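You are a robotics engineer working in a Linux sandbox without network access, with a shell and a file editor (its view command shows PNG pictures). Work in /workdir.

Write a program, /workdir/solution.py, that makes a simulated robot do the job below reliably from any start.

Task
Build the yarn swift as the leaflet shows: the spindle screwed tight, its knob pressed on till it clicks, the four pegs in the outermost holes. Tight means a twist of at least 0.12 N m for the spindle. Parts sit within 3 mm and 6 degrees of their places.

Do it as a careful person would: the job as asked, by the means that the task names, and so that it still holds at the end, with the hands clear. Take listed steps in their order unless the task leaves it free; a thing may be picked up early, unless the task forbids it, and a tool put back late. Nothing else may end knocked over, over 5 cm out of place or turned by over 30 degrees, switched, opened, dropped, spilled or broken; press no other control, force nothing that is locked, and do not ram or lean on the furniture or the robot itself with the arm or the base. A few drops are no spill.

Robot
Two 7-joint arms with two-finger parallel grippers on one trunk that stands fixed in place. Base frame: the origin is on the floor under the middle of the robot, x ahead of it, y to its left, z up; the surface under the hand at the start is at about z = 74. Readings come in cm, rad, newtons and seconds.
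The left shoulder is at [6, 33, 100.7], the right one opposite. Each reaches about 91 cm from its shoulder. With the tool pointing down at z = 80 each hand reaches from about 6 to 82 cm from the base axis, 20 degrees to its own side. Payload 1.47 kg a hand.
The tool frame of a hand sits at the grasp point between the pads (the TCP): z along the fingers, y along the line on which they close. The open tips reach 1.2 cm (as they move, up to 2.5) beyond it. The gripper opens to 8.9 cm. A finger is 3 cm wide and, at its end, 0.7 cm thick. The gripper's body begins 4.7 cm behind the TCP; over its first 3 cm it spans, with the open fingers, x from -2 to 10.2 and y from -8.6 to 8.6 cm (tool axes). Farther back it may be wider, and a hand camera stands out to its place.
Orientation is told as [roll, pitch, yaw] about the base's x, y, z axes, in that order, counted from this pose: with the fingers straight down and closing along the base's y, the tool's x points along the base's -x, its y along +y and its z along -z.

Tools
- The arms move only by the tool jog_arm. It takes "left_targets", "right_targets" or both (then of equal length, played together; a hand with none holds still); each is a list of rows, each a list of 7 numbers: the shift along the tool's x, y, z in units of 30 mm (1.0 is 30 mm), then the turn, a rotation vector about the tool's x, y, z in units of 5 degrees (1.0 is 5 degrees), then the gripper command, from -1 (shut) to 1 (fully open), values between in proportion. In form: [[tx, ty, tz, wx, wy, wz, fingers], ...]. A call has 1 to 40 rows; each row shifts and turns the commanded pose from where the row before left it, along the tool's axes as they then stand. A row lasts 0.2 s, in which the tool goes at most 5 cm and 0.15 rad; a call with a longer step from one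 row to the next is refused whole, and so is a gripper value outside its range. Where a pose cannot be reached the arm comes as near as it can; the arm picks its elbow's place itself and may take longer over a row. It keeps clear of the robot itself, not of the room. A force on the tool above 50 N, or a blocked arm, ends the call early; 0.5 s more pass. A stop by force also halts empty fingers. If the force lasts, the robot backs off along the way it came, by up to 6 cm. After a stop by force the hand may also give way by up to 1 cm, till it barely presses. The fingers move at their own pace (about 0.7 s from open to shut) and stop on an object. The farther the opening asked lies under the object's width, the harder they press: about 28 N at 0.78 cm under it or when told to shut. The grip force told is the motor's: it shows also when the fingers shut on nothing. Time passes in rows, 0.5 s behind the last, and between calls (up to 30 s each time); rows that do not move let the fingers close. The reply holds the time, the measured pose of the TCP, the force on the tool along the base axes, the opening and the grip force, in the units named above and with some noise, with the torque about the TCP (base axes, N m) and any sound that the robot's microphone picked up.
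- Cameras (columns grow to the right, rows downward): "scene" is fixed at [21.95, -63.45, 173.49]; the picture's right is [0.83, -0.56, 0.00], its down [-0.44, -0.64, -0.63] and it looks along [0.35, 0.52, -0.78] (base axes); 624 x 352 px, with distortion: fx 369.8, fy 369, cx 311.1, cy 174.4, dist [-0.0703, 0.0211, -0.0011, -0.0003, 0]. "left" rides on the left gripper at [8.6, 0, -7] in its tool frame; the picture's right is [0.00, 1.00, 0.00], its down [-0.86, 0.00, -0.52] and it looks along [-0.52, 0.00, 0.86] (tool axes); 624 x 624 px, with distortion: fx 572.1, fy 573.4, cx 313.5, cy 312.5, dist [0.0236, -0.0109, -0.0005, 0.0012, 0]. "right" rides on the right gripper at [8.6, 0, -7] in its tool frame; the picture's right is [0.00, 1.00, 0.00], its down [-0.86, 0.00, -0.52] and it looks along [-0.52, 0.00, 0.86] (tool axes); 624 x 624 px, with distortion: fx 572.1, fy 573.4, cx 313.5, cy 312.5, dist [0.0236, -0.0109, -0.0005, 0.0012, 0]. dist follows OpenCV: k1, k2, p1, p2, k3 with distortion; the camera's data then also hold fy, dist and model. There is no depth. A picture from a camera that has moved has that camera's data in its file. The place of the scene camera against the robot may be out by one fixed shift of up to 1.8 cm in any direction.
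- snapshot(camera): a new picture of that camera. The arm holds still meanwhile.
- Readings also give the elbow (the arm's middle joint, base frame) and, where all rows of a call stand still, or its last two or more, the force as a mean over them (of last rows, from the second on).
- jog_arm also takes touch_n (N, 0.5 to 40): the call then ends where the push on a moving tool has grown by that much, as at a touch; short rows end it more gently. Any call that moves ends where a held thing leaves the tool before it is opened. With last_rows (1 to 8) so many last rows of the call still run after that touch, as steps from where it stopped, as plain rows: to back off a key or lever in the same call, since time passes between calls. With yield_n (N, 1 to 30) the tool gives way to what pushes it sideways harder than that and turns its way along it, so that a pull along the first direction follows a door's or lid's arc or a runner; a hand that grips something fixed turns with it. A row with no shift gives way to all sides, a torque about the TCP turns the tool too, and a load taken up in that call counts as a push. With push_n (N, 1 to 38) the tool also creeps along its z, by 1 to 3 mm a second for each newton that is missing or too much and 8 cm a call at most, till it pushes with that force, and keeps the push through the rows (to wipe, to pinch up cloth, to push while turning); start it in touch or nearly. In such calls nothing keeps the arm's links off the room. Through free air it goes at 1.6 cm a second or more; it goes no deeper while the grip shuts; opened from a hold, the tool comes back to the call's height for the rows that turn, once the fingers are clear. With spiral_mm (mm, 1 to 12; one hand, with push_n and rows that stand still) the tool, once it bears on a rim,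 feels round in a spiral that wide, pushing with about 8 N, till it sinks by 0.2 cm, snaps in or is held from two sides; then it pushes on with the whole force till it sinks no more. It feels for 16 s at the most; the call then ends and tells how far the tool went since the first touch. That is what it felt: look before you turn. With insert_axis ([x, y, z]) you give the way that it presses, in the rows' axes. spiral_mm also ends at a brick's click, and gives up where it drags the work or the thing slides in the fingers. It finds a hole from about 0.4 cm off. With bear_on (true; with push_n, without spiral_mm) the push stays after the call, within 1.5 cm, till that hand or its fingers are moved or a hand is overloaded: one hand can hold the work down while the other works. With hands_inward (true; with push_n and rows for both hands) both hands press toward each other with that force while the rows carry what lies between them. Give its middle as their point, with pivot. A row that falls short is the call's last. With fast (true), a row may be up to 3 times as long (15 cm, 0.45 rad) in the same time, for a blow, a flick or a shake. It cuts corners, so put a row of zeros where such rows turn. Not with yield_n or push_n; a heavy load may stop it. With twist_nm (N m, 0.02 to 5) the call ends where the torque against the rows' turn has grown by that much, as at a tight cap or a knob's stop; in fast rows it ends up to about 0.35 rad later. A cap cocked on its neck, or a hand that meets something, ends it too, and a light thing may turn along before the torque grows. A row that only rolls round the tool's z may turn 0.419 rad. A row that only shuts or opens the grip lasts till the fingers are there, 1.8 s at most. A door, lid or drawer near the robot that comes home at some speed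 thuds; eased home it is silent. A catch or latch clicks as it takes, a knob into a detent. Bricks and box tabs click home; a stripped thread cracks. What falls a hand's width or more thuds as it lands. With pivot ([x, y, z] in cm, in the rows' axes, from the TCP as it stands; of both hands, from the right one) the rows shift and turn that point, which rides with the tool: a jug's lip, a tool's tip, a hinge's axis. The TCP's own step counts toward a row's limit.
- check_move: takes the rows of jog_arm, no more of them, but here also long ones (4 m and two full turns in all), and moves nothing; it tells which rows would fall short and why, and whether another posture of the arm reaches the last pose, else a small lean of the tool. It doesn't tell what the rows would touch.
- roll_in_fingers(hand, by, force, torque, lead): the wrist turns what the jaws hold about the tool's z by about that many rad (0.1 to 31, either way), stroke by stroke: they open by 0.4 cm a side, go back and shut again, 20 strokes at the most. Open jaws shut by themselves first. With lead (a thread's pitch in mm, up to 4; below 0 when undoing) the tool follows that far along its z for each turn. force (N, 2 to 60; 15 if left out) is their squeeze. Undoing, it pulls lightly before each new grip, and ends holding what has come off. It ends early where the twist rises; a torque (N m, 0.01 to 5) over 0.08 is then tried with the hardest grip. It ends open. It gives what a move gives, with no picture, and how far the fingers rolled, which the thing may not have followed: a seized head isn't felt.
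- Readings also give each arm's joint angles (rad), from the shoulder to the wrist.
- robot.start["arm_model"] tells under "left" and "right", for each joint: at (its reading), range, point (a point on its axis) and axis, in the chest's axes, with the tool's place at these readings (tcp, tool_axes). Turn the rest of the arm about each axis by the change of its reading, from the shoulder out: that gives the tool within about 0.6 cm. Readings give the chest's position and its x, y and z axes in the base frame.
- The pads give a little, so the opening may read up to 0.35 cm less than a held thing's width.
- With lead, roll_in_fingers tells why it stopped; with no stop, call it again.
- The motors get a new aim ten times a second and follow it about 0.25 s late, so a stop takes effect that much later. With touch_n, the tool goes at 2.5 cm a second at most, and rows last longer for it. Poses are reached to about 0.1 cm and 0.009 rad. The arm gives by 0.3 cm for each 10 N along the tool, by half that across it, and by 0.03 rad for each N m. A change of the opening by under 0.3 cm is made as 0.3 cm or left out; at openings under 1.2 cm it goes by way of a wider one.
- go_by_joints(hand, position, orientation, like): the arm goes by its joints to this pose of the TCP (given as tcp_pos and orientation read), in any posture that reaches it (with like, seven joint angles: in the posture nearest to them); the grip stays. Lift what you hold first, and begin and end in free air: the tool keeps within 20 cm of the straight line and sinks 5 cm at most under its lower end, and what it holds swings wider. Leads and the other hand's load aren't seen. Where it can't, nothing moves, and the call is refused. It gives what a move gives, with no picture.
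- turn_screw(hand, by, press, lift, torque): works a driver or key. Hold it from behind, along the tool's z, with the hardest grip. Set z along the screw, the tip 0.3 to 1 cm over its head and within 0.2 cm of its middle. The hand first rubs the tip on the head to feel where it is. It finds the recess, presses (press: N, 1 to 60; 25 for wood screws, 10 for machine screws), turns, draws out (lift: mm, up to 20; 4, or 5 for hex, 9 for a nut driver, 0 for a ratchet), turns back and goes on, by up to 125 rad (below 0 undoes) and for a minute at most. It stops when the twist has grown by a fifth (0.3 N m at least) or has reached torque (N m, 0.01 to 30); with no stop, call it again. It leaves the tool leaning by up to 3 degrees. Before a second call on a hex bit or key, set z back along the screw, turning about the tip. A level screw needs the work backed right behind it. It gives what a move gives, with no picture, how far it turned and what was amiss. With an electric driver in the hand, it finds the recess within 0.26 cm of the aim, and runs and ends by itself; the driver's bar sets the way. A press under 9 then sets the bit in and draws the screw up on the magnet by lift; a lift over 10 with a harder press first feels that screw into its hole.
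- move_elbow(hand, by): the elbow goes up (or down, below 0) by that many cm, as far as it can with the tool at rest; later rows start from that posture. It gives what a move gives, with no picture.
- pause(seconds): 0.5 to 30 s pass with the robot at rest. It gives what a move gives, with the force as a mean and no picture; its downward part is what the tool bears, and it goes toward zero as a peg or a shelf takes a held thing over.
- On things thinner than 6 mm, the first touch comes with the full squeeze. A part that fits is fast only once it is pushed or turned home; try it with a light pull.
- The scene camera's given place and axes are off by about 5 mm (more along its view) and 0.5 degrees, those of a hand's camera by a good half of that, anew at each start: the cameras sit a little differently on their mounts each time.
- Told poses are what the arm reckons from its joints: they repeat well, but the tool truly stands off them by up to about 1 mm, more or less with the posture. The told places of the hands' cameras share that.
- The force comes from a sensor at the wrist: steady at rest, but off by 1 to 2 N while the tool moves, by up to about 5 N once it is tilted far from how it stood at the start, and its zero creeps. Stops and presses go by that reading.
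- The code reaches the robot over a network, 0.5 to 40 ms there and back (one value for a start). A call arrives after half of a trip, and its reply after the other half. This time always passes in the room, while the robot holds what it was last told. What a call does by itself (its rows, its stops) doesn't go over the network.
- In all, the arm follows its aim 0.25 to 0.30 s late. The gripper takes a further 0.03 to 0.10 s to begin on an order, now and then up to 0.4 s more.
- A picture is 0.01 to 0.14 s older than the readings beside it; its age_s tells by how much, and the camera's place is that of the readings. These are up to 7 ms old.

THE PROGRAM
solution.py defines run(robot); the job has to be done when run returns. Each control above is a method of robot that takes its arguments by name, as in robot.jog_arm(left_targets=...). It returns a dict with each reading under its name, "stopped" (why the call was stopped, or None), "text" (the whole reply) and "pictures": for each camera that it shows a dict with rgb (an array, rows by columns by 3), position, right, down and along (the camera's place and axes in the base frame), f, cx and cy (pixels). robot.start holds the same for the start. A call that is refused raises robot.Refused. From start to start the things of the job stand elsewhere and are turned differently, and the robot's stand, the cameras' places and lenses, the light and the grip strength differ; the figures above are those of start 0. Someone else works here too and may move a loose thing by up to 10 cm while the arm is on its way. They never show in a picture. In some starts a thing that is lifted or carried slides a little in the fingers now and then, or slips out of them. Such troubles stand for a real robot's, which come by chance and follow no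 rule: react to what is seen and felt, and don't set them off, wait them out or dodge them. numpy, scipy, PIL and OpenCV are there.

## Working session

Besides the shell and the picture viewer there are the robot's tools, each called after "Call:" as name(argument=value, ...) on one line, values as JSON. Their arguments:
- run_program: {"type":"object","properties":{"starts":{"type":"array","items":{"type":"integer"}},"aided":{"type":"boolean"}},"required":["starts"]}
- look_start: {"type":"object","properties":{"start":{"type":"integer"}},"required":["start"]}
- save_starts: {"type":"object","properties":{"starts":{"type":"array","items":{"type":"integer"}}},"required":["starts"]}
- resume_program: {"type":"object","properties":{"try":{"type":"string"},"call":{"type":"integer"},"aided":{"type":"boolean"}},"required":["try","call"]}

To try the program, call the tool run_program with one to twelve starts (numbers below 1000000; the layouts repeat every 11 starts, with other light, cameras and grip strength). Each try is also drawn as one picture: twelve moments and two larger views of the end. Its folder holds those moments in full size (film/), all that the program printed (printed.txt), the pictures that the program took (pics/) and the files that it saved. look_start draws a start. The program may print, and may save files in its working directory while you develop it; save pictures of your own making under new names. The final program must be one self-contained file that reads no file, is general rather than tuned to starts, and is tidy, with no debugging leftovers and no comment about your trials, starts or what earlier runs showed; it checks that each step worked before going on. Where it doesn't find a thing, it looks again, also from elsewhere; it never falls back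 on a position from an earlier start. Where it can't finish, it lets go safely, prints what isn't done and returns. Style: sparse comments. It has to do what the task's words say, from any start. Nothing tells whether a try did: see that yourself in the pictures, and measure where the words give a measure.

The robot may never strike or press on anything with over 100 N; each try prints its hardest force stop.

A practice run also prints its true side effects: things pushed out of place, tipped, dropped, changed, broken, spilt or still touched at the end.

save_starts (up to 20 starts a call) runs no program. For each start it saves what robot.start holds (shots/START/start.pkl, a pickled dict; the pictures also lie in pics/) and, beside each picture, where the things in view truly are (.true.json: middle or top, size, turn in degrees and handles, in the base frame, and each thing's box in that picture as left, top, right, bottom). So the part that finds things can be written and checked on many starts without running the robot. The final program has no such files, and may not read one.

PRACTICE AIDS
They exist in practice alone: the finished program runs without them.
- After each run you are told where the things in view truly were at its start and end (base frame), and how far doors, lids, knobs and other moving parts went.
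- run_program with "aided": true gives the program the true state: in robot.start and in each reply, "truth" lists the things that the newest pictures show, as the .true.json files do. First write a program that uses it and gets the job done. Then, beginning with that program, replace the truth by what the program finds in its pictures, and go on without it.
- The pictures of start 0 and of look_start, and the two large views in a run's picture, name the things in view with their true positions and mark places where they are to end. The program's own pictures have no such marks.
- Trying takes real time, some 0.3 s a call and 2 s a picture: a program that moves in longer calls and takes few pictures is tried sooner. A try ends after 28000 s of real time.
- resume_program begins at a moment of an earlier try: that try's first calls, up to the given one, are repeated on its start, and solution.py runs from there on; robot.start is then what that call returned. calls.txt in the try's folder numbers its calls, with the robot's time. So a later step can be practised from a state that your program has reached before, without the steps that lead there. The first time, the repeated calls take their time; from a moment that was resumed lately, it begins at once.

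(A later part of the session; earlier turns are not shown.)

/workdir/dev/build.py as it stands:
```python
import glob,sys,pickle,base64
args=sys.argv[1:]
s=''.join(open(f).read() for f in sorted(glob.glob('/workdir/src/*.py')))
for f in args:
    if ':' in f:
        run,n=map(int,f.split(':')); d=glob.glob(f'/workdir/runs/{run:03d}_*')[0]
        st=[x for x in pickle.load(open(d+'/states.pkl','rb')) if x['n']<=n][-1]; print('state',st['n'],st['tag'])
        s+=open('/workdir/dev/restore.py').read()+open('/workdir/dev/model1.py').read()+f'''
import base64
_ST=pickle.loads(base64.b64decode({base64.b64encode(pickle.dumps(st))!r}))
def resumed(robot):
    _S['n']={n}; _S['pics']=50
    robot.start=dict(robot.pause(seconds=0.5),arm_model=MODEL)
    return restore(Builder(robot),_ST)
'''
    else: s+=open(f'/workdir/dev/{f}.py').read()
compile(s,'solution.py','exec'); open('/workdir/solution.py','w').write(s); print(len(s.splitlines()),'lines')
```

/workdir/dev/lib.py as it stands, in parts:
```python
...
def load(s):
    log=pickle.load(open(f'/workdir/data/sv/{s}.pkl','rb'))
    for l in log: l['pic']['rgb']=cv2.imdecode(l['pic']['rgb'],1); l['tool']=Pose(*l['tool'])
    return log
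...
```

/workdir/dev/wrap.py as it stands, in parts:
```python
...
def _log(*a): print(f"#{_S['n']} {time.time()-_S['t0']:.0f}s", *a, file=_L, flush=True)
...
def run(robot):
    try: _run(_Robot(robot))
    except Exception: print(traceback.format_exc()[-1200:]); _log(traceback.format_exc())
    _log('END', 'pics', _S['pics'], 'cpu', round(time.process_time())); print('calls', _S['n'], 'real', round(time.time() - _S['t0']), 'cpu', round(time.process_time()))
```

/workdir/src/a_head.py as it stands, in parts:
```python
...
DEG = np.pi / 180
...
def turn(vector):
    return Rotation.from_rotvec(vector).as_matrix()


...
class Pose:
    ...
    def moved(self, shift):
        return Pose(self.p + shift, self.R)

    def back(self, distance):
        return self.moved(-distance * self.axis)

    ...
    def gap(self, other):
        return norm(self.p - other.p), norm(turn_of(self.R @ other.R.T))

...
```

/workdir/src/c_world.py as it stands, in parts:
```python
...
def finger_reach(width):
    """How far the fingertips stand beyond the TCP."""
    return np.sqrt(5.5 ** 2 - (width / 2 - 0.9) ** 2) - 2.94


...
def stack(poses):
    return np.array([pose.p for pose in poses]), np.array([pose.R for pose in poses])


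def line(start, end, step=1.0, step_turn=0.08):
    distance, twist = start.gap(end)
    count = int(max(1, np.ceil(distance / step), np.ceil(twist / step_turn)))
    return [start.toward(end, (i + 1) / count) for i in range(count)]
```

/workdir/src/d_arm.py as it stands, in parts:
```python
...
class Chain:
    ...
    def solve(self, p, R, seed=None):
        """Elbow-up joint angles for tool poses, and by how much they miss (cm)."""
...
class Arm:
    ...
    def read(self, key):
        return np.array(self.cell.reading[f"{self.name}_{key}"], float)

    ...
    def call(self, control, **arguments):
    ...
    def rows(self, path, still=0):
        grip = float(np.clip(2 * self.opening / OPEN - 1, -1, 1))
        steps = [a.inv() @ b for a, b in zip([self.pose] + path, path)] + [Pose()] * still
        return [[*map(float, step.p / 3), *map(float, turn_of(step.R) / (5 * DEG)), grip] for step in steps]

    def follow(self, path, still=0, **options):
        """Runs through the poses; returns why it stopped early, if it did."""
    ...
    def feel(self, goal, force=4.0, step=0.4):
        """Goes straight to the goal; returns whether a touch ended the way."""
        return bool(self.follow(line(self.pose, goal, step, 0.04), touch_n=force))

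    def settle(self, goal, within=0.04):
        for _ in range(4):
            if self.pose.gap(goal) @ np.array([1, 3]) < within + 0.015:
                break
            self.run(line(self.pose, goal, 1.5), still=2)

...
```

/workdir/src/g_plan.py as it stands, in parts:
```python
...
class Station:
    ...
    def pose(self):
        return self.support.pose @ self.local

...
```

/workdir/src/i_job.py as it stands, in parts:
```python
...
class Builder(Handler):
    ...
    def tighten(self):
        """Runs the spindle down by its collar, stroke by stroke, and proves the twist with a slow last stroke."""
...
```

```bash
cd /workdir/runs/023_start18; grep -v "truth" log.txt | cut -c1-210 | head -150
```

```text
#493 1s start p [65.32 12.48 89.69] F [0.3 0.4 0.2] T [-0.03  0.05  0.03] | []
#495 7s      jog_arm left 7 {'touch_n': 3} row 6 : TOUCH p [65.23 12.09 86.92] F [0.1 0.7 0.4] T [-0.07, 0.06, 0.03] w 0.0 
#495 7s touch p [65.17 12.26 86.97] F [0.1 0.7 0.4] T [-0.07  0.06  0.03] | ["stopped in row 6 (left hand): the force on the tool changed by as much as was asked; the commanded pose now lies on the row's line, 
#496 14s push 8 [ 0.    0.02 -0.57] p [65.28 12.23 86.94] F [-1.9  1.1  7.4] T [-0.05  0.08  0.02] | []
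#497 20s push 13 [-0.05  0.05 -0.99] p [65.36 12.23 86.89] F [-0.3  1.4 10. ] T [-0.07  0.09  0.03] | []
#498 28s     TEXT  [[1.0, 0.0, 0.0006], [0.0, 1.0, 0.0], [-0.0006, 0.0, 1.0]] heard: snap
#498 28s push 18 [-0.06  0.1  -1.59] p [65.31 12.23 86.84] F [-6.4  2.8 18.2] T [-0.05  0.24  0.02] | ['heard: snap']
#499 36s released p [65.25 12.24 86.95] F [ 0.5  0.5 -0.1] T [-0.04  0.08  0.03] | []
#500 38s up p [65.13 12.29 91.25] F [0.1 0.4 0.1] T [-0.04  0.03  0.04] | []
#502 40s   inspect left 1 offset [-0.15  0.19  0.  ] knob q0.80 at [65.15 12.24 83.13] |err [-0.15  0.24 -0.07] tilt 0.1/0 
#502 43s BRING peg [ 60.65 -18.96  79.69] 1
#502 43s   plan peg 0.7 left w2.0 c0.0 lean30u yaw135 -> white arm goal
#506 53s   inspect left 2 offset [-0.33  0.08 -0.01] peg q0.87 at [ 60.62 -19.02  79.71] |err [-0.38  0.08  0.01] tilt 0.8/0 
#506 54s   plan peg -0.8 left w2.0 c0.0 lean30u yaw135 -> white arm goal
#511 66s   taken w 1.92 grip 25.6
#513 74s   hold peg mid [ 0.01 -0.04  0.  ] origin [ 0.03 -0.09  0.02] rot [0.5 0.3 0.3] q0.69  |err [0.05 0.04 0.  ] tilt 0.6/1
#515 78s   hold peg mid [-0.02  0.   -0.01] origin [-0.03  0.01 -0.02] rot [-0.  -0.2 -0. ] q0.59  |err [ 0.   -0.02  0.07] tilt 0.9/1
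#515 78s   inspect left 2 offset [-0.05  0.01  0.  ] foot |err [-0.06  0.02 -0.01] tilt 0.0/0 dyaw -0.3 
#515 78s   aim shift [-0.07 -0.04 -0.  ]
#515 78s   insert lean30u yaw165 told seat [77.63 20.84 89.43]
#518 92s      jog_arm left 12 {'touch_n': 3} row 11 : TOUCH p [77.67 20.8  89.89] F [ 0.7  0.6 -0.3] T [-0.04, 0.09, -0.04] w 1.92 
#519 94s      jog_arm left 4 {'touch_n': 3}  p [77.65 20.8  89.39] F [ 0.7  0.  -0.3] T [0.03, 0.08, 0.01] w 1.92 
#519 94s   inserted off [ 0.02 -0.04 -0.04]
#523 100s   inspect left 1 offset [-0.05 -0.02  0.  ] peg q0.64 at [78.16 20.64 84.48] |err [-0.04  0.04  0.18] tilt 0.2/0 
#523 102s BRING peg [ 71.18 -16.21  79.69] 1
#523 102s   plan peg 0.7 right w1.3 c0.0 lean30u yaw-165 -> blue arm goal
#528 117s   inspect right 2 offset [-0.12  0.06  0.01] peg q0.83 at [ 71.18 -16.18  79.67] |err [-0.32  0.12 -0.03] tilt 0.9/0 
#528 117s   plan peg -0.8 right w1.3 c0.0 lean30u yaw-166 -> blue arm goal
#534 130s   taken w 1.28 grip 25.3
#536 135s   hold peg mid [ 0.01 -0.01  0.  ] origin [-0.02 -0.   -0.01] rot [-0.  -0.3  0. ] q0.63  |err [-0.12 -0.   -0.06] tilt 0.2/0
#538 139s   hold peg mid [ 0.01 -0.01  0.01] origin [ 0.02 -0.01  0.01] rot [0.  0.1 0. ] q0.67  |err [-0.14 -0.03 -0.08] tilt 0.1/0
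#538 140s   inspect right 2 offset [-0.06  0.07  0.  ] foot |err [-0.22  0.2  -0.01] tilt 0.0/0 dyaw -0.6 
#538 140s   aim shift [-0.06  0.08  0.  ]
#538 140s   insert lean30u yaw-150 told seat [73.15 -1.26 85.49]
#543 157s      jog_arm right 12 {'touch_n': 3} row 12 : TOUCH p [73.24 -1.25 85.82] F [ 0.  -0.6 -1.4] T [0.1, -0.07, 0.04] w 1.28 
#544 162s      jog_arm right 3 {'touch_n': 3}  p [73.14 -1.21 85.46] F [-0.2 -0.9 -0.7] T [0.1, -0.05, 0.05] w 1.28 
#544 162s   inserted off [-0.01  0.05 -0.03]
#548 168s   inspect right 1 offset [-0.04  0.11  0.  ] peg q0.63 at [73.65 -0.75 84.47] |err [-0.15  0.05  0.17] tilt 0.6/0 
#548 170s BRING peg [ 75.26 -18.53  80.2 ] 1
#548 171s   plan peg 0.2 right w2.0 c0.0 lean14u yaw-165 -> white arm goal
#552 179s   inspect right 2 offset [-0.08 -0.    0.01] peg q0.85 at [ 75.27 -18.52  80.13] |err [-0.23  0.08  0.03] tilt 0.5/0 
#552 180s   plan peg -1.3 right w2.0 c0.0 lean14u yaw-165 -> white arm goal
#557 193s   taken w 1.8 grip 26.0
#559 201s   hold peg mid [0.03 0.03 0.02] origin [0.04 0.07 0.03] rot [-0.5  0.2 -0.1] q0.77  |err [-0.17 -0.02 -0.05] tilt 0.6/1
#561 204s   hold peg mid [0.01 0.   0.02] origin [-0.01  0.01  0.02] rot [-0.1 -0.2 -0. ] q0.86  |err [-0.2  -0.05  0.02] tilt 0.6/1
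#561 204s   inspect right 2 offset [-0.02  0.12  0.  ] foot |err [-0.2   0.12 -0.01] tilt 0.0/0 dyaw -0.4 
#561 204s   aim shift [-0.01 -0.01 -0.  ]
#561 204s   insert lean15u yaw-135 told seat [51.92  3.17 89.57]
#566 219s      jog_arm right 12 {'touch_n': 3}  p [51.88  3.21 89.38] F [ 0.1 -0.6 -0.4] T [0.08, 0.02, 0.02] w 1.8 
#566 219s   inserted off [-0.04  0.04 -0.19]
#570 225s   inspect right 1 offset [-0.04  0.03  0.  ] peg q0.86 at [52.12  3.61 84.42] |err [-0.18  0.01  0.12] tilt 0.5/0 
#570 226s BRING peg [ 81.17 -18.05  79.7 ] 1
#570 227s   plan peg 0.7 right w1.3 c0.0 lean30u yaw-165 -> blue arm goal
#574 235s   inspect right 2 offset [-0.08  0.04  0.01] peg q0.78 at [ 81.2  -18.11  79.69] |err [-0.2  -0.01 -0.01] tilt 0.6/0 
#574 235s   plan peg -0.8 right w1.3 c0.0 lean30u yaw-165 -> blue arm goal
#578 244s   taken w 1.28 grip 25.7
#581 260s   hold peg mid [-0.02  0.    0.18] origin [-0.02  0.    0.18] rot [-0.  -0.1 -0. ] q0.68  |err [-0.11 -0.01 -0.12] tilt 0.1/0
#583 266s   hold peg mid [-0.   -0.   -0.01] origin [-0.01 -0.01 -0.01] rot [ 0.1 -0.   0. ] q0.68  |err [-0.09 -0.1  -0.14] tilt 0.1/0
#583 266s   inspect right 2 offset [ 0.07  0.02 -0.  ] foot |err [-0.1   0.01 -0.01] tilt 0.0/0 dyaw -0.2 
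#583 266s   aim shift [ 0.02 -0.04  0.  ]
#583 266s   insert lean30u yaw-135 told seat [56.15 24.5  85.6 ]
#587 279s      jog_arm right 12 {'touch_n': 3}  p [56.16 24.51 85.51] F [ 0.4 -1.4 -0.9] T [0.15, -0.02, 0.06] w 1.28 
#587 279s   inserted off [ 0.01  0.01 -0.09]
#591 286s   inspect right 1 offset [0.07 0.02 0.  ] peg q0.62 at [56.72 24.97 84.47] |err [ 0.02 -0.03  0.17] tilt 0.3/0 
#591 286s BRING crank pin [67.37 36.04 78.  ] 1
#591 287s   plan crank pin 0.0 left w0.8 c0.0 lean0d yaw180 -> white arm goal
#596 301s   inspect left 2 offset [-0.05  0.01 -0.  ] crank pin q0.67 at [67.36 36.03 78.02] |err [-0.04  0.03  0.02] tilt 0.9/0 
#596 302s   plan crank pin -1.5 left w0.8 c0.0 lean1d yaw180 -> white arm goal
#601 311s   taken w 0.8 grip 26.1
#603 317s   hold crank pin mid [ 0.01  0.01 -0.  ] origin [ 0.05  0.01 -0.  ] rot [-0.1  0.7  0. ] q0.44  |err [-0.04  0.03  0.08] tilt 0.4/0
#605 321s   hold crank pin mid [0.01 0.   0.  ] origin [0.02 0.01 0.  ] rot [-0.1  0.3  0. ] q0.43  |err [0.05 0.03 0.04] tilt 1.2/1
#605 322s   inspect left 2 offset [-0.06  0.    0.  ] foot |err [-0.05  0.07 -0.01] tilt 0.0/0 dyaw -0.3 
#605 322s   aim shift [ 0.02 -0.02 -0.  ]
#605 322s   insert lean1d yaw150 told seat [60.34  8.74 85.5 ]
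#610 332s      jog_arm left 12 {'touch_n': 3}  p [60.28  8.79 85.36] F [ 0.3  0.4 -0.4] T [-0.02, 0.05, 0.03] w 0.8 
#610 332s   inserted off [-0.06  0.05 -0.14]
#614 336s   inspect left 1 offset [-0.06 -0.02  0.  ] crank pin q0.75 at [60.22  8.78 82.79] |err [ 0.02 -0.02  0.19] tilt 1.2/0 
#614 336s BRING crank grip [72.12 37.35 76.7 ] 1
#614 337s   plan crank grip 1.4 left w2.1 c0.8 lean0d yaw-180 -> crank pin goal
#618 344s   inspect left 2 offset [-0.01  0.01 -0.01] crank grip q0.70 at [72.11 37.35 76.72] |err [0.01 0.05 0.02] tilt 0.3/0 
#618 344s   plan crank grip -0.2 left w2.1 c0.8 lean0d yaw180 -> crank pin goal
#621 352s   taken w 2.0 grip 25.7
#623 359s   hold crank grip mid [-0.02  0.   -0.  ] origin [-0.03  0.01 -0.  ] rot [-0.3 -0.5 -0. ] q0.67  |err [0.04 0.07 0.05] tilt 0.9/0
#625 362s   hold crank grip mid [-0.    0.   -0.01] origin [ 0.    0.01 -0.01] rot [-0.2  0.1 -0. ] q0.69  |err [0.01 0.   0.02] tilt 0.6/0
#625 363s   inspect left 2 offset [-0.05  0.    0.  ] foot |err [-0.03  0.08 -0.01] tilt 0.0/0 dyaw -0.2 
#625 363s   aim shift [ 0.07 -0.05 -0.  ]
#625 363s   insert lean1u yaw150 told seat [59.56  9.18 85.79]
#630 384s      jog_arm left 22 {'touch_n': 3}  p [59.64  9.11 85.77] F [0.  0.4 1.6] T [-0.1, 0.16, 0.02] w 2.0 
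#630 384s   inserted off [ 0.08 -0.07 -0.02]
#634 393s   inspect left 1 offset [-0.08 -0.02  0.  ] crank grip q0.74 at [60.09  9.08 83.69] |err [-0.11 -0.02 -0.01] tilt 0.4/0 
#634 393s TRUE UP
#638 400s SWIVEL cross foot 11.199618477262261
#638 400s SWIVEL blue arm 3.7375946056694396
#642 407s   inspect left 2 offset [-0.09  0.    0.  ] foot |err [-0.05  0.1  -0.01] tilt 0.0/0 dyaw -0.2 
#648 425s   trued False foot [65.25 12.1  74.89] -101.2 facing -90.0 rotor -56.7 []
#648 425s TRUE UP
#652 432s   LOSE peg [73.84 -0.72 84.5 ]
#652 432s   trued True foot [65.3  12.21 74.89] -101.2 facing -90.0 rotor -58.1 ['peg']
#679 493s   FOUND peg [73.81 -0.82 84.44] tilt 0 q0.58
#679 494s BRING peg [73.81 -0.82 84.44] 1
#679 495s   plan peg 0.7 right w2.0 c0.0 lean30u yaw-150 -> blue arm goal
#683 505s   inspect right 2 offset [-0.04  0.06  0.01] peg q0.79 at [73.64 -0.82 84.42] |err [-0.16  0.08  0.12] tilt 0.9/0 
#683 506s   plan peg -0.8 right w2.0 c0.0 lean30u yaw-151 -> blue arm goal
#687 520s   taken w 1.92 grip 25.8
#689 524s   hold peg mid [-0.  0.  0.] origin [-0.02  0.01 -0.01] rot [-0.  -0.2 -0. ] q0.45  |err [-0.18  0.08  0.09] tilt 0.2/2
#691 529s   hold peg mid [-0.    0.    0.01] origin [-0.01  0.   -0.  ] rot [-0.  -0.1 -0. ] q0.43  |err [-0.21  0.08  0.11] tilt 0.3/2
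#691 530s   inspect right 2 offset [-0.02  0.09  0.  ] foot |err [-0.2   0.17 -0.01] tilt 0.0/0 dyaw -0.4 
#691 530s   aim shift [ 0.02 -0.02  0.  ]
#691 530s   insert lean30u yaw-150 told seat [73.02 -1.21 89.39]
#696 548s      jog_arm right 12 {'touch_n': 3}  p [73.03 -1.26 89.27] F [ 0.2 -1.3 -0.7] T [0.19, -0.02, 0.11] w 1.92 
#696 548s   inserted off [ 0.01 -0.05 -0.12]
#700 555s   inspect right 1 offset [-0.04  0.08  0.  ] peg q0.65 at [73.46 -0.91 84.47] |err [-0.24  0.09  0.17] tilt 1.2/0 
#700 555s TRUE UP
#705 569s SWIVEL cross foot 11.226279617318777
#710 584s   inspect right 2 offset [-0.02  0.16 -0.  ] foot |err [-0.16  0.14 -0.  ] tilt 0.0/0 dyaw -0.4 
#717 610s   trued False foot [65.14 12.14 74.9 ] -90.7 facing -90.0 rotor -57.9 []
#717 610s TRUE UP
#717 611s TROUBLE in overview : no free way for the right hand
#717 611s TRUE UP
#717 611s TROUBLE in overview : no free way for the right hand
#717 611s TRUE UP
#717 611s TROUBLE in overview : no free way for the right hand
#717 611s TRUE UP
#717 612s TROUBLE in overview : no free way for the right hand
#717 612s TRUE UP
#717 612s TROUBLE in overview : no free way for the right hand
#717 612s TRUE UP
#717 612s TROUBLE in overview : no free way for the right hand
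#717 612s TRUE UP
#717 613s TROUBLE in overview : no free way for the right hand
#717 613s TRUE UP
#717 613s TROUBLE in overview : no free way for the right hand
#717 613s TRUE UP
#717 613s TROUBLE in overview : no free way for the right hand
#717 613s TRUE UP
#717 614s TROUBLE in overview : no free way for the right hand
#717 614s TRUE UP
#717 614s TROUBLE in overview : no free way for the right hand
#717 614s TRUE UP
#717 614s TROUBLE in overview : no free way for the right hand
#717 614s TRUE UP
#717 615s TROUBLE in overview : no free way for the right hand
#717 615s END pics 108 cpu 50
```

View /workdir/runs/023_start18/film.png

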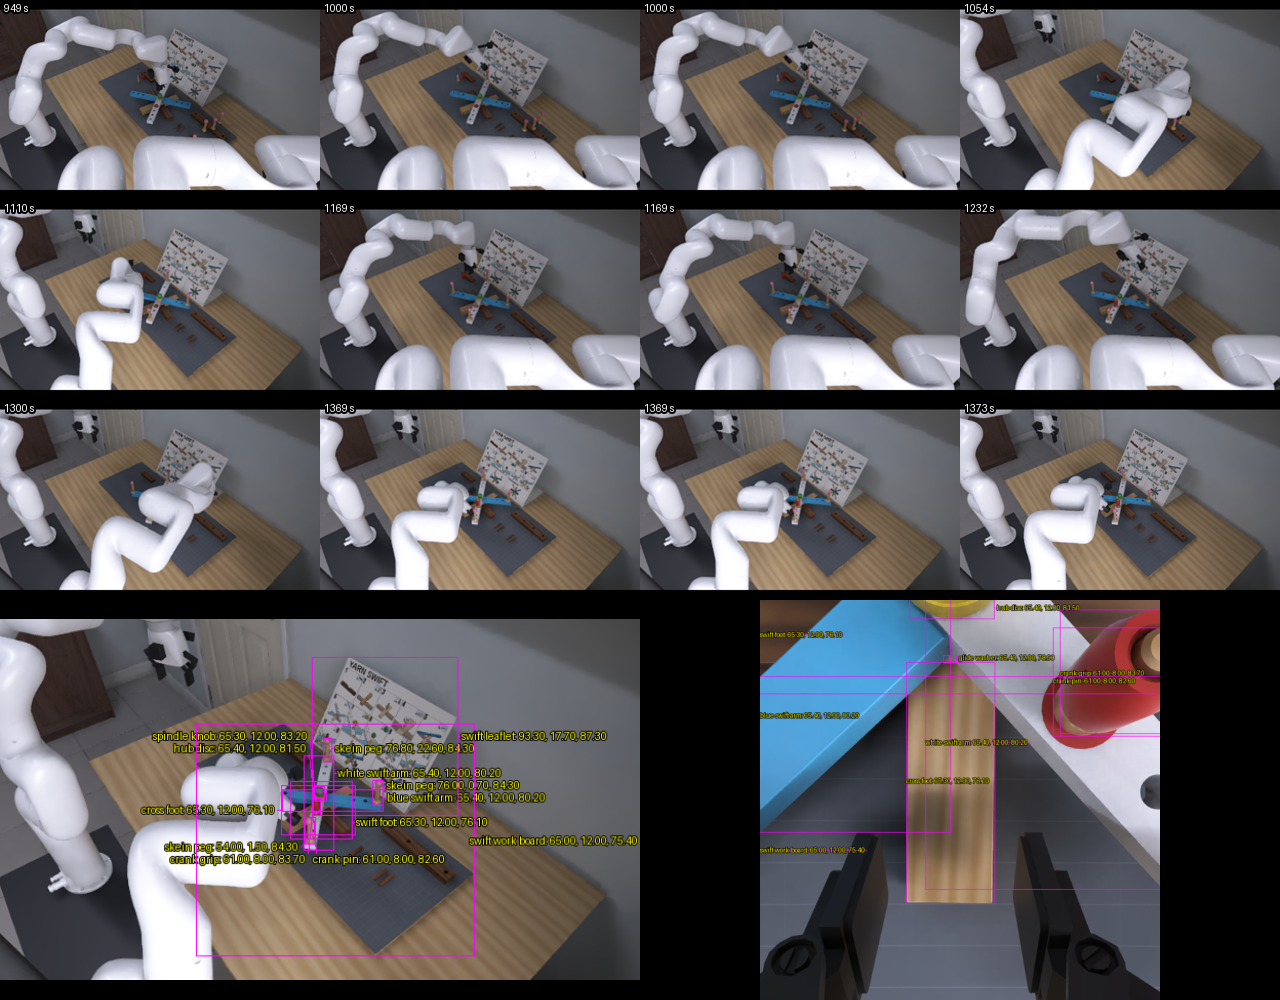

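```bash
cd /workdir && cat > dev/x1.py <<'E'


def _run(robot):
    c = resumed(robot)
    knob = c.knob; seat = c.places[knob]; arm = c.arms[0]
    def show(tag):
        t = c.reading['text']; _log('=', tag, 'p', arm.pose.p, 'F', arm.read('contact_force'), 'T', arm.read('torque'), '|', [l[:90] for l in t.split('\n') if l.startswith(('heard', 'stopped'))])
    def nudge(shift, n=3):
        return arm.call("jog_arm", **{f"{arm.name}_targets": arm.rows(line(arm.pose, arm.pose.moved(shift), 0.4), n)})
    tool = Pose(seat.pose.p + (2.3 + finger_reach(0)) * Z, arm.pose.R)
    show('start')
    arm.settle(tool.back(1.2), 0.08)
    arm.feel(tool.back(-0.3), 3, 0.25); show('touch')
    pushed = np.zeros(3)
    for force in np.arange(6, 47, 4):
        shift = (arm.read("contact_force") - force * Z) * [0.015, 0.015, 0.08]
        pushed += shift
        s = nudge(shift, 2); show(f'push {force} {pushed}')
        if s: break
    nudge(-pushed); show('released')
    arm.run(line(arm.pose, tool.back(1.2))); show('up')
    arm.settle(tool.back(1.2), 0.08)
    arm.feel(tool.back(-0.3), 3, 0.25); show('touch')
    try:
        for force in 10, 20, 30:
            arm.follow([], 10, push_n=force, yield_n=2); show(f'yield {force}')
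    except Trouble as t: _log(t)
    nudge(5 * Z); show('up')
E
python3 dev/build.py wrap 19:492 x1
```

```text
state 492 inspect
2125 lines
```

Call:
resume_program(try="019_start18", call=492, aided=true)

```text
start 18: the program ran to its end; ended at 984 s after 21 calls; force stops 0; side effects: none; picture: runs/024_start18/film.png
truly, at the start (base frame, cm): cross foot middle [66.6, 53.2, 76.0], turned -137.0 degrees; glide washer middle [61.6, -4.1, 75.8], turned 147.0 degrees; blue swift arm middle [52.5, 34.5, 75.8], turned -90.0 degrees; white swift arm middle [52.5, -10.5, 75.8], turned -90.0 degrees; hub disc middle [81.9, -25.3, 75.3], turned 146.0 degrees; skein peg middle [73.6, -2.2, 79.7], turned -179.0 degrees; skein peg middle [60.9, -19.1, 79.7], turned 11.0 degrees; skein peg middle [81.4, -18.1, 79.7], turned 100.0 degrees; skein peg middle [71.4, -16.3, 79.7], turned -10.0 degrees; crank pin middle [67.4, 36.0, 78.0], turned 155.0 degrees; crank grip middle [72.1, 37.3, 76.7], turned -74.0 degrees; spindle middle [69.8, 29.5, 76.2], turned -97.0 degrees; spindle knob middle [63.8, -27.6, 76.1], turned -7.0 degrees; swift foot middle [65.0, 12.0, 76.1], turned -90.0 degrees; swift work board middle [65.0, 12.0, 75.4], turned -90.0 degrees
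truly, at the end (base frame, cm): cross foot middle [65.3, 12.0, 76.1], turned 169.0 degrees; glide washer middle [65.3, 12.0, 78.9], turned -161.0 degrees; blue swift arm middle [65.4, 12.0, 80.2], turned 124.0 degrees; white swift arm middle [65.4, 12.0, 80.2], turned -146.0 degrees; hub disc middle [65.4, 12.0, 81.5], turned 165.0 degrees; skein peg middle [75.6, -18.6, 80.1], turned 172.0 degrees; skein peg middle [61.0, -19.1, 79.7], turned 11.0 degrees; skein peg middle [81.5, -18.1, 79.7], turned 100.0 degrees; skein peg middle [71.5, -16.3, 79.7], turned -10.0 degrees; crank pin middle [67.4, 36.0, 78.0], turned 155.0 degrees; crank grip middle [72.1, 37.3, 76.7], turned -74.0 degrees; spindle knob middle [65.3, 12.0, 83.2], turned -33.0 degrees; swift foot middle [65.3, 12.0, 76.1], turned -101.0 degrees; swift work board middle [65.1, 12.0, 75.4], turned -90.0 degrees; swift leaflet middle [93.3, 17.7, 87.3], turned -90.0 degrees
calls 513 real 118 cpu 1
```

```bash
cd /workdir && grep " = \|refus" runs/024_start18/log.txt | cut -c1-230
cat > dev/x2.py <<'E'


def _run(robot):
    c = resumed(robot)
    arm = c.arms[1]
    def show(tag):
        t = c.reading['text']; _log('=', tag, 'p', arm.pose.p, 'q', arm.read('joint angles'), 'elbow', arm.read('elbow'), '|', [l[:200] for l in t.split('\n') if not l.startswith(('left', 'right_', 'chest', 'clock'))])
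    show('start')
    _S['verbose'] = True
    old = Arm.follow
    def follow(s, path, still=0, **o):
        try: return old(s, path, still, **o)
        except Trouble:
            show('short'); q = s.read('joint angles')
            k = int(np.argmin([s.pose.gap(p) @ np.array([1, 10]) for p in path])); _log('= nearest', k, 'of', len(path), s.pose.gap(path[k]), 'aim', path[-1].p, 'model', s.chain.solve(*stack([path[k], path[-1]]))[0])
            _log('=', robot.check_move(right_targets=s.rows(path[k + 1:]))['text'][-400:])
            raise ValueError
    Arm.follow = follow
    sp = c.spindle
    if sp in c.lost: c.lost.remove(sp); c.things.append(sp)
    R = turn(Z * _YAW) @ turn(Y * 103 * DEG); sp.pose = Pose(np.array([41.83, -2.47, 75.3]) - R @ sp.shape.middle, R); sp.station = None; sp.entry = 0
    c.tighten()
E
python3 - <<'E'
import pickle,numpy as np
S=pickle.load(open('/workdir/runs/021_start23/states.pkl','rb')); print([(s['n'],s['tag']) for s in S][-8:])
for s in S[-2:]:
    p,R,e,st=s['parts'][12]; print(p,R[:,2],np.arctan2(R[1,2],R[0,2]),s['lost'])
E
```

```text
#493 1s = start p [65.32 12.48 89.69] F [0.2 0.4 0.1] T [-0.02  0.04  0.03] | []
#495 6s = touch p [65.22 12.22 86.97] F [0.1 0.5 0.3] T [-0.03  0.05  0.03] | ['stopped in row 6 (left hand): the force on the tool changed by as much as was asked; the c']
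#496 11s = push 6 [ 0.    0.01 -0.46] p [65.29 12.2  86.95] F [-1.2  0.8  5.1] T [-0.05  0.09  0.03] | []
#497 15s = push 10 [-0.02  0.02 -0.85] p [65.38 12.18 86.91] F [-0.8  1.6  9.2] T [-0.06  0.08  0.03] | []
#498 20s = push 14 [-0.03  0.04 -1.23] p [65.39 12.08 86.81] F [-1.1  0.9 12.2] T [-0.05  0.17  0.03] | ['heard: snap']
#499 26s = push 18 [-0.04  0.06 -1.7 ] p [65.4  12.08 86.81] F [-4.6  1.9 19. ] T [-0.01  0.28  0.03] | []
#500 30s = push 22 [-0.11  0.09 -1.94] p [65.4  12.08 86.8 ] F [-4.3  1.5 21. ] T [-0.03  0.26  0.03] | []
#501 36s = push 26 [-0.18  0.11 -2.34] p [65.4  12.08 86.8 ] F [-4.8  2.4 25.8] T [0.01 0.29 0.03] | []
#502 41s = push 30 [-0.25  0.14 -2.67] p [65.4  12.08 86.8 ] F [-6.   2.6 31. ] T [0.02 0.31 0.03] | []
#503 45s = push 34 [-0.34  0.18 -2.91] p [65.39 12.08 86.8 ] F [-5.2  2.  33. ] T [0.03 0.3  0.02] | []
#504 51s = push 38 [-0.42  0.21 -3.31] p [65.39 12.08 86.79] F [-5.2  2.7 37.5] T [0.04 0.31 0.02] | []
#505 56s = push 42 [-0.5   0.25 -3.67] p [65.39 12.08 86.79] F [-6.8  2.9 42.2] T [0.06 0.34 0.02] | []
#506 60s = push 46 [-0.6   0.3  -3.98] p [65.39 12.08 86.79] F [-7.6  3.  45.6] T [0.08 0.37 0.03] | []
#507 73s = released p [65.23 12.2  86.97] F [ 0.4  0.3 -0.1] T [-0.01  0.07  0.02] | []
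#508 74s = up p [65.23 12.18 88.01] F [ 0.3  0.2 -0.5] T [0.   0.06 0.03] | []
#509 77s = touch p [65.23 12.3  86.88] F [0.3 0.8 0.4] T [-0.08  0.09  0.03] | ['stopped in row 7 (left hand): the force on the tool changed by as much as was asked; the c']
#510 87s = yield 10 p [65.3  12.25 86.83] F [-0.6  1.5  9.5] T [-0.06  0.08  0.02] | []
#511 98s = yield 20 p [65.3  12.26 86.82] F [-1.4  1.1 20.2] T [-0.1   0.12  0.03] | []
#512 109s = yield 30 p [65.28 12.26 86.81] F [-1.6  1.  30. ] T [-0.07  0.1   0.03] | []
#513 118s = up p [64.64 12.5  89.18] F [ 0.6  0.4 -0.4] T [-0.03  0.11  0.02] | []
[(60, 'tighten'), (60, 'bring spindle'), (64, 'inspect'), (74, 'inspect'), (78, 'inspect'), (86, 'inspect'), (106, 'tighten'), (106, 'bring spindle')]
[44.37010983 -5.21803385 76.20555712] [-0.65900294  0.71403522 -0.23636587] 2.3161352649527953 []
[44.37010983 -5.21803385 76.20555712] [-0.65900294  0.71403522 -0.23636587] 2.3161352649527953 []
```

```bash
cd /workdir && sed -i 's/_YAW/2.3161/' dev/x2.py && sed -i "s#d=glob.glob(f'/workdir/runs/{run:03d}_\*')\[0\]#d=glob.glob(f'/workdir/runs/{run}*')[0]#; s#run,n=map(int,f.split(':'));#run,n=f.split(':'); n=int(n);#" dev/build.py && python3 dev/build.py wrap 021_start23:93 x2
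```

```text
state 86 inspect
2119 lines
```

Call:
resume_program(try="021_start23", call=93, aided=true)

```text
start 23: the program ran to its end; ended at 194 s after 3 calls; force stops 0; side effects: none; picture: runs/025_start23/film.png
truly, at the start (base frame, cm): cross foot middle [62.5, 25.0, 76.1], turned -90.0 degrees; glide washer middle [75.1, -9.1, 75.3], turned -67.0 degrees; blue swift arm middle [52.5, 19.5, 75.8], turned -90.0 degrees; white swift arm middle [52.5, -25.5, 75.8], turned -90.0 degrees; hub disc middle [69.8, -34.3, 75.3], turned -147.0 degrees; skein peg middle [70.6, -21.2, 79.7], turned 99.0 degrees; skein peg middle [64.0, -25.3, 76.1], turned -1.0 degrees; skein peg middle [68.0, -26.3, 79.7], turned -89.0 degrees; skein peg middle [68.9, -42.8, 79.7], turned -48.0 degrees; crank pin middle [70.7, 33.8, 78.0], turned -105.0 degrees; crank grip middle [67.2, 28.8, 76.7], turned 107.0 degrees; spindle middle [71.4, 6.6, 76.1], turned -176.0 degrees; spindle knob middle [81.1, -36.8, 76.1], turned -1.0 degrees; swift foot middle [65.0, -3.0, 76.1], turned -90.0 degrees; swift work board middle [65.0, -3.0, 75.4], turned -90.0 degrees
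truly, at the end (base frame, cm): cross foot middle [65.0, -2.9, 76.1], turned -180.0 degrees; glide washer middle [75.1, -9.1, 75.3], turned -67.0 degrees; blue swift arm middle [52.5, 19.5, 75.8], turned -90.0 degrees; white swift arm middle [52.5, -25.5, 75.8], turned -90.0 degrees; hub disc middle [69.8, -34.3, 75.3], turned -147.0 degrees; skein peg middle [70.6, -21.2, 79.7], turned 99.0 degrees; skein peg middle [64.0, -25.3, 76.1], turned -1.0 degrees; skein peg middle [68.0, -26.3, 79.7], turned -89.0 degrees; skein peg middle [68.9, -42.8, 79.7], turned -48.0 degrees; crank pin middle [70.7, 33.8, 78.0], turned -105.0 degrees; crank grip middle [67.2, 28.8, 76.7], turned 107.0 degrees; spindle middle [41.9, -2.5, 75.3], turned 162.0 degrees; spindle knob middle [81.1, -36.8, 76.1], turned -1.0 degrees; swift foot middle [65.0, -2.9, 76.1], turned -90.0 degrees; swift work board middle [65.0, -3.0, 75.4], turned -90.0 degrees
 "solution.py", line 576, in glide
    self.run(self.way(goal, things, width), still=3)
    ~~~~~~~~^^^^^^^^^^^^^^^^^^^^^^^^^^^^^^^^^^^^^^^^
  File "solution.py", line 506, in run
    stopped = self.follow(path, still)
  File "solution.py", line 2113, in follow
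    _log('=', robot.check_move(right_targets=s.rows(path[k + 1:]))['text'][-400:])
              ~~~~~~~~~~~~~~~~^^^^^^^^^^^^^^^^^^^^^^^^^^^^^^^^^^^^
  File "solution.py", line 2015, in f
    _log('    ', name, h, len(k.get(h + '_targets', [])), opts, (r['stopped'] or '').replace('stopped in ', '').replace('(left hand)', '').replace('(right hand)', '').replace('the force on the tool changed by as much as was asked', 'TOUCH')[:50].split('; the comm')[0], 'p', np.array(r[h + '_tcp_pos']), 'F', np.array(r[h + '_contact_force']), 'T', np.round(r[h + '_torque'], 3).tolist(), 'w', r[h + '_width'], snd or '')
                                                                                                                                                                                                                                                                                            ~^^^^^^^^^^^^^^^^
KeyError: 'right_tcp_pos'

calls 96 real 189 cpu 1
```

```bash
cd /workdir && head -20 runs/025_start23/log.txt | cut -c1-700; cat runs/025_start23/text.txt | cut -c1-400
```

```text
#94 184s = start p [ 52.84 -27.98 105.66] q [ 0.13 -0.17 -0.01  2.02 -0.03  1.12  0.13] elbow [  6.22 -33.11 130.49] | []
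#94 184s TIGHTEN
#94 184s BRING spindle [41.83 -2.47 75.3 ] 1
#94 185s   plan spindle 3.8 right w1.4 c1.5 lean53u yaw133 -> foot goal
#95 189s      jog_arm right 20 {}  p [26.72  2.43 89.31] F [0.  0.3 0.7] T [-0.01, 0.07, 0.06] w 2.28 
#95 189s     TEXT  arm can: row 16 (row 16: the arm would meet the other arm; short by 0.7 cm and 0.035 rad) right joints allow a turn about the tool's z of: [0.524, -5.76] chest position: [-0.01, 0.0, 100.71] chest ax
#95 189s = short p [26.72  2.43 89.31] q [ 0.94  0.37  0.52  1.97 -0.77  1.62  2.59] elbow [ 12.58 -19.48 126.4 ] | ['right hand out of reach, approached as far as the arm can: row 16 (row 16: the arm would meet the other arm; short by 0.7 cm and 0.035 rad)', "right joints allow a turn about the tool's z of: [0.524, -5.76]"]
#95 189s = nearest 14 of 17 (np.float64(0.37303263489189803), np.float64(0.01308702174491642)) aim [26.21  2.66 88.1 ] model [[ 1.45  0.32 -0.05  1.99 -0.64  1.51  2.47]
 [ 1.48  0.35 -0.05  1.99 -0.66  1.5   2.54]]
#96 189s Traceback (most recent call last):
  File "solution.py", line 2109, in follow
    try: return old(s, path, still, **o)
                ~~~^^^^^^^^^^^^^^^^^^^^^
  File "solution.py", line 502, in follow
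    raise Trouble(f"the {self.name} arm fell short of its way")
<run_path>.Trouble: the right arm fell short of its way

During handling of the above exception, another exception occurred:

Traceback (most recent call last):
95 right hand out of reach, approached as far as the arm can: row 16 (row 16: the arm would meet the other arm; short by 0.7 cm and 0.035 rad)
```

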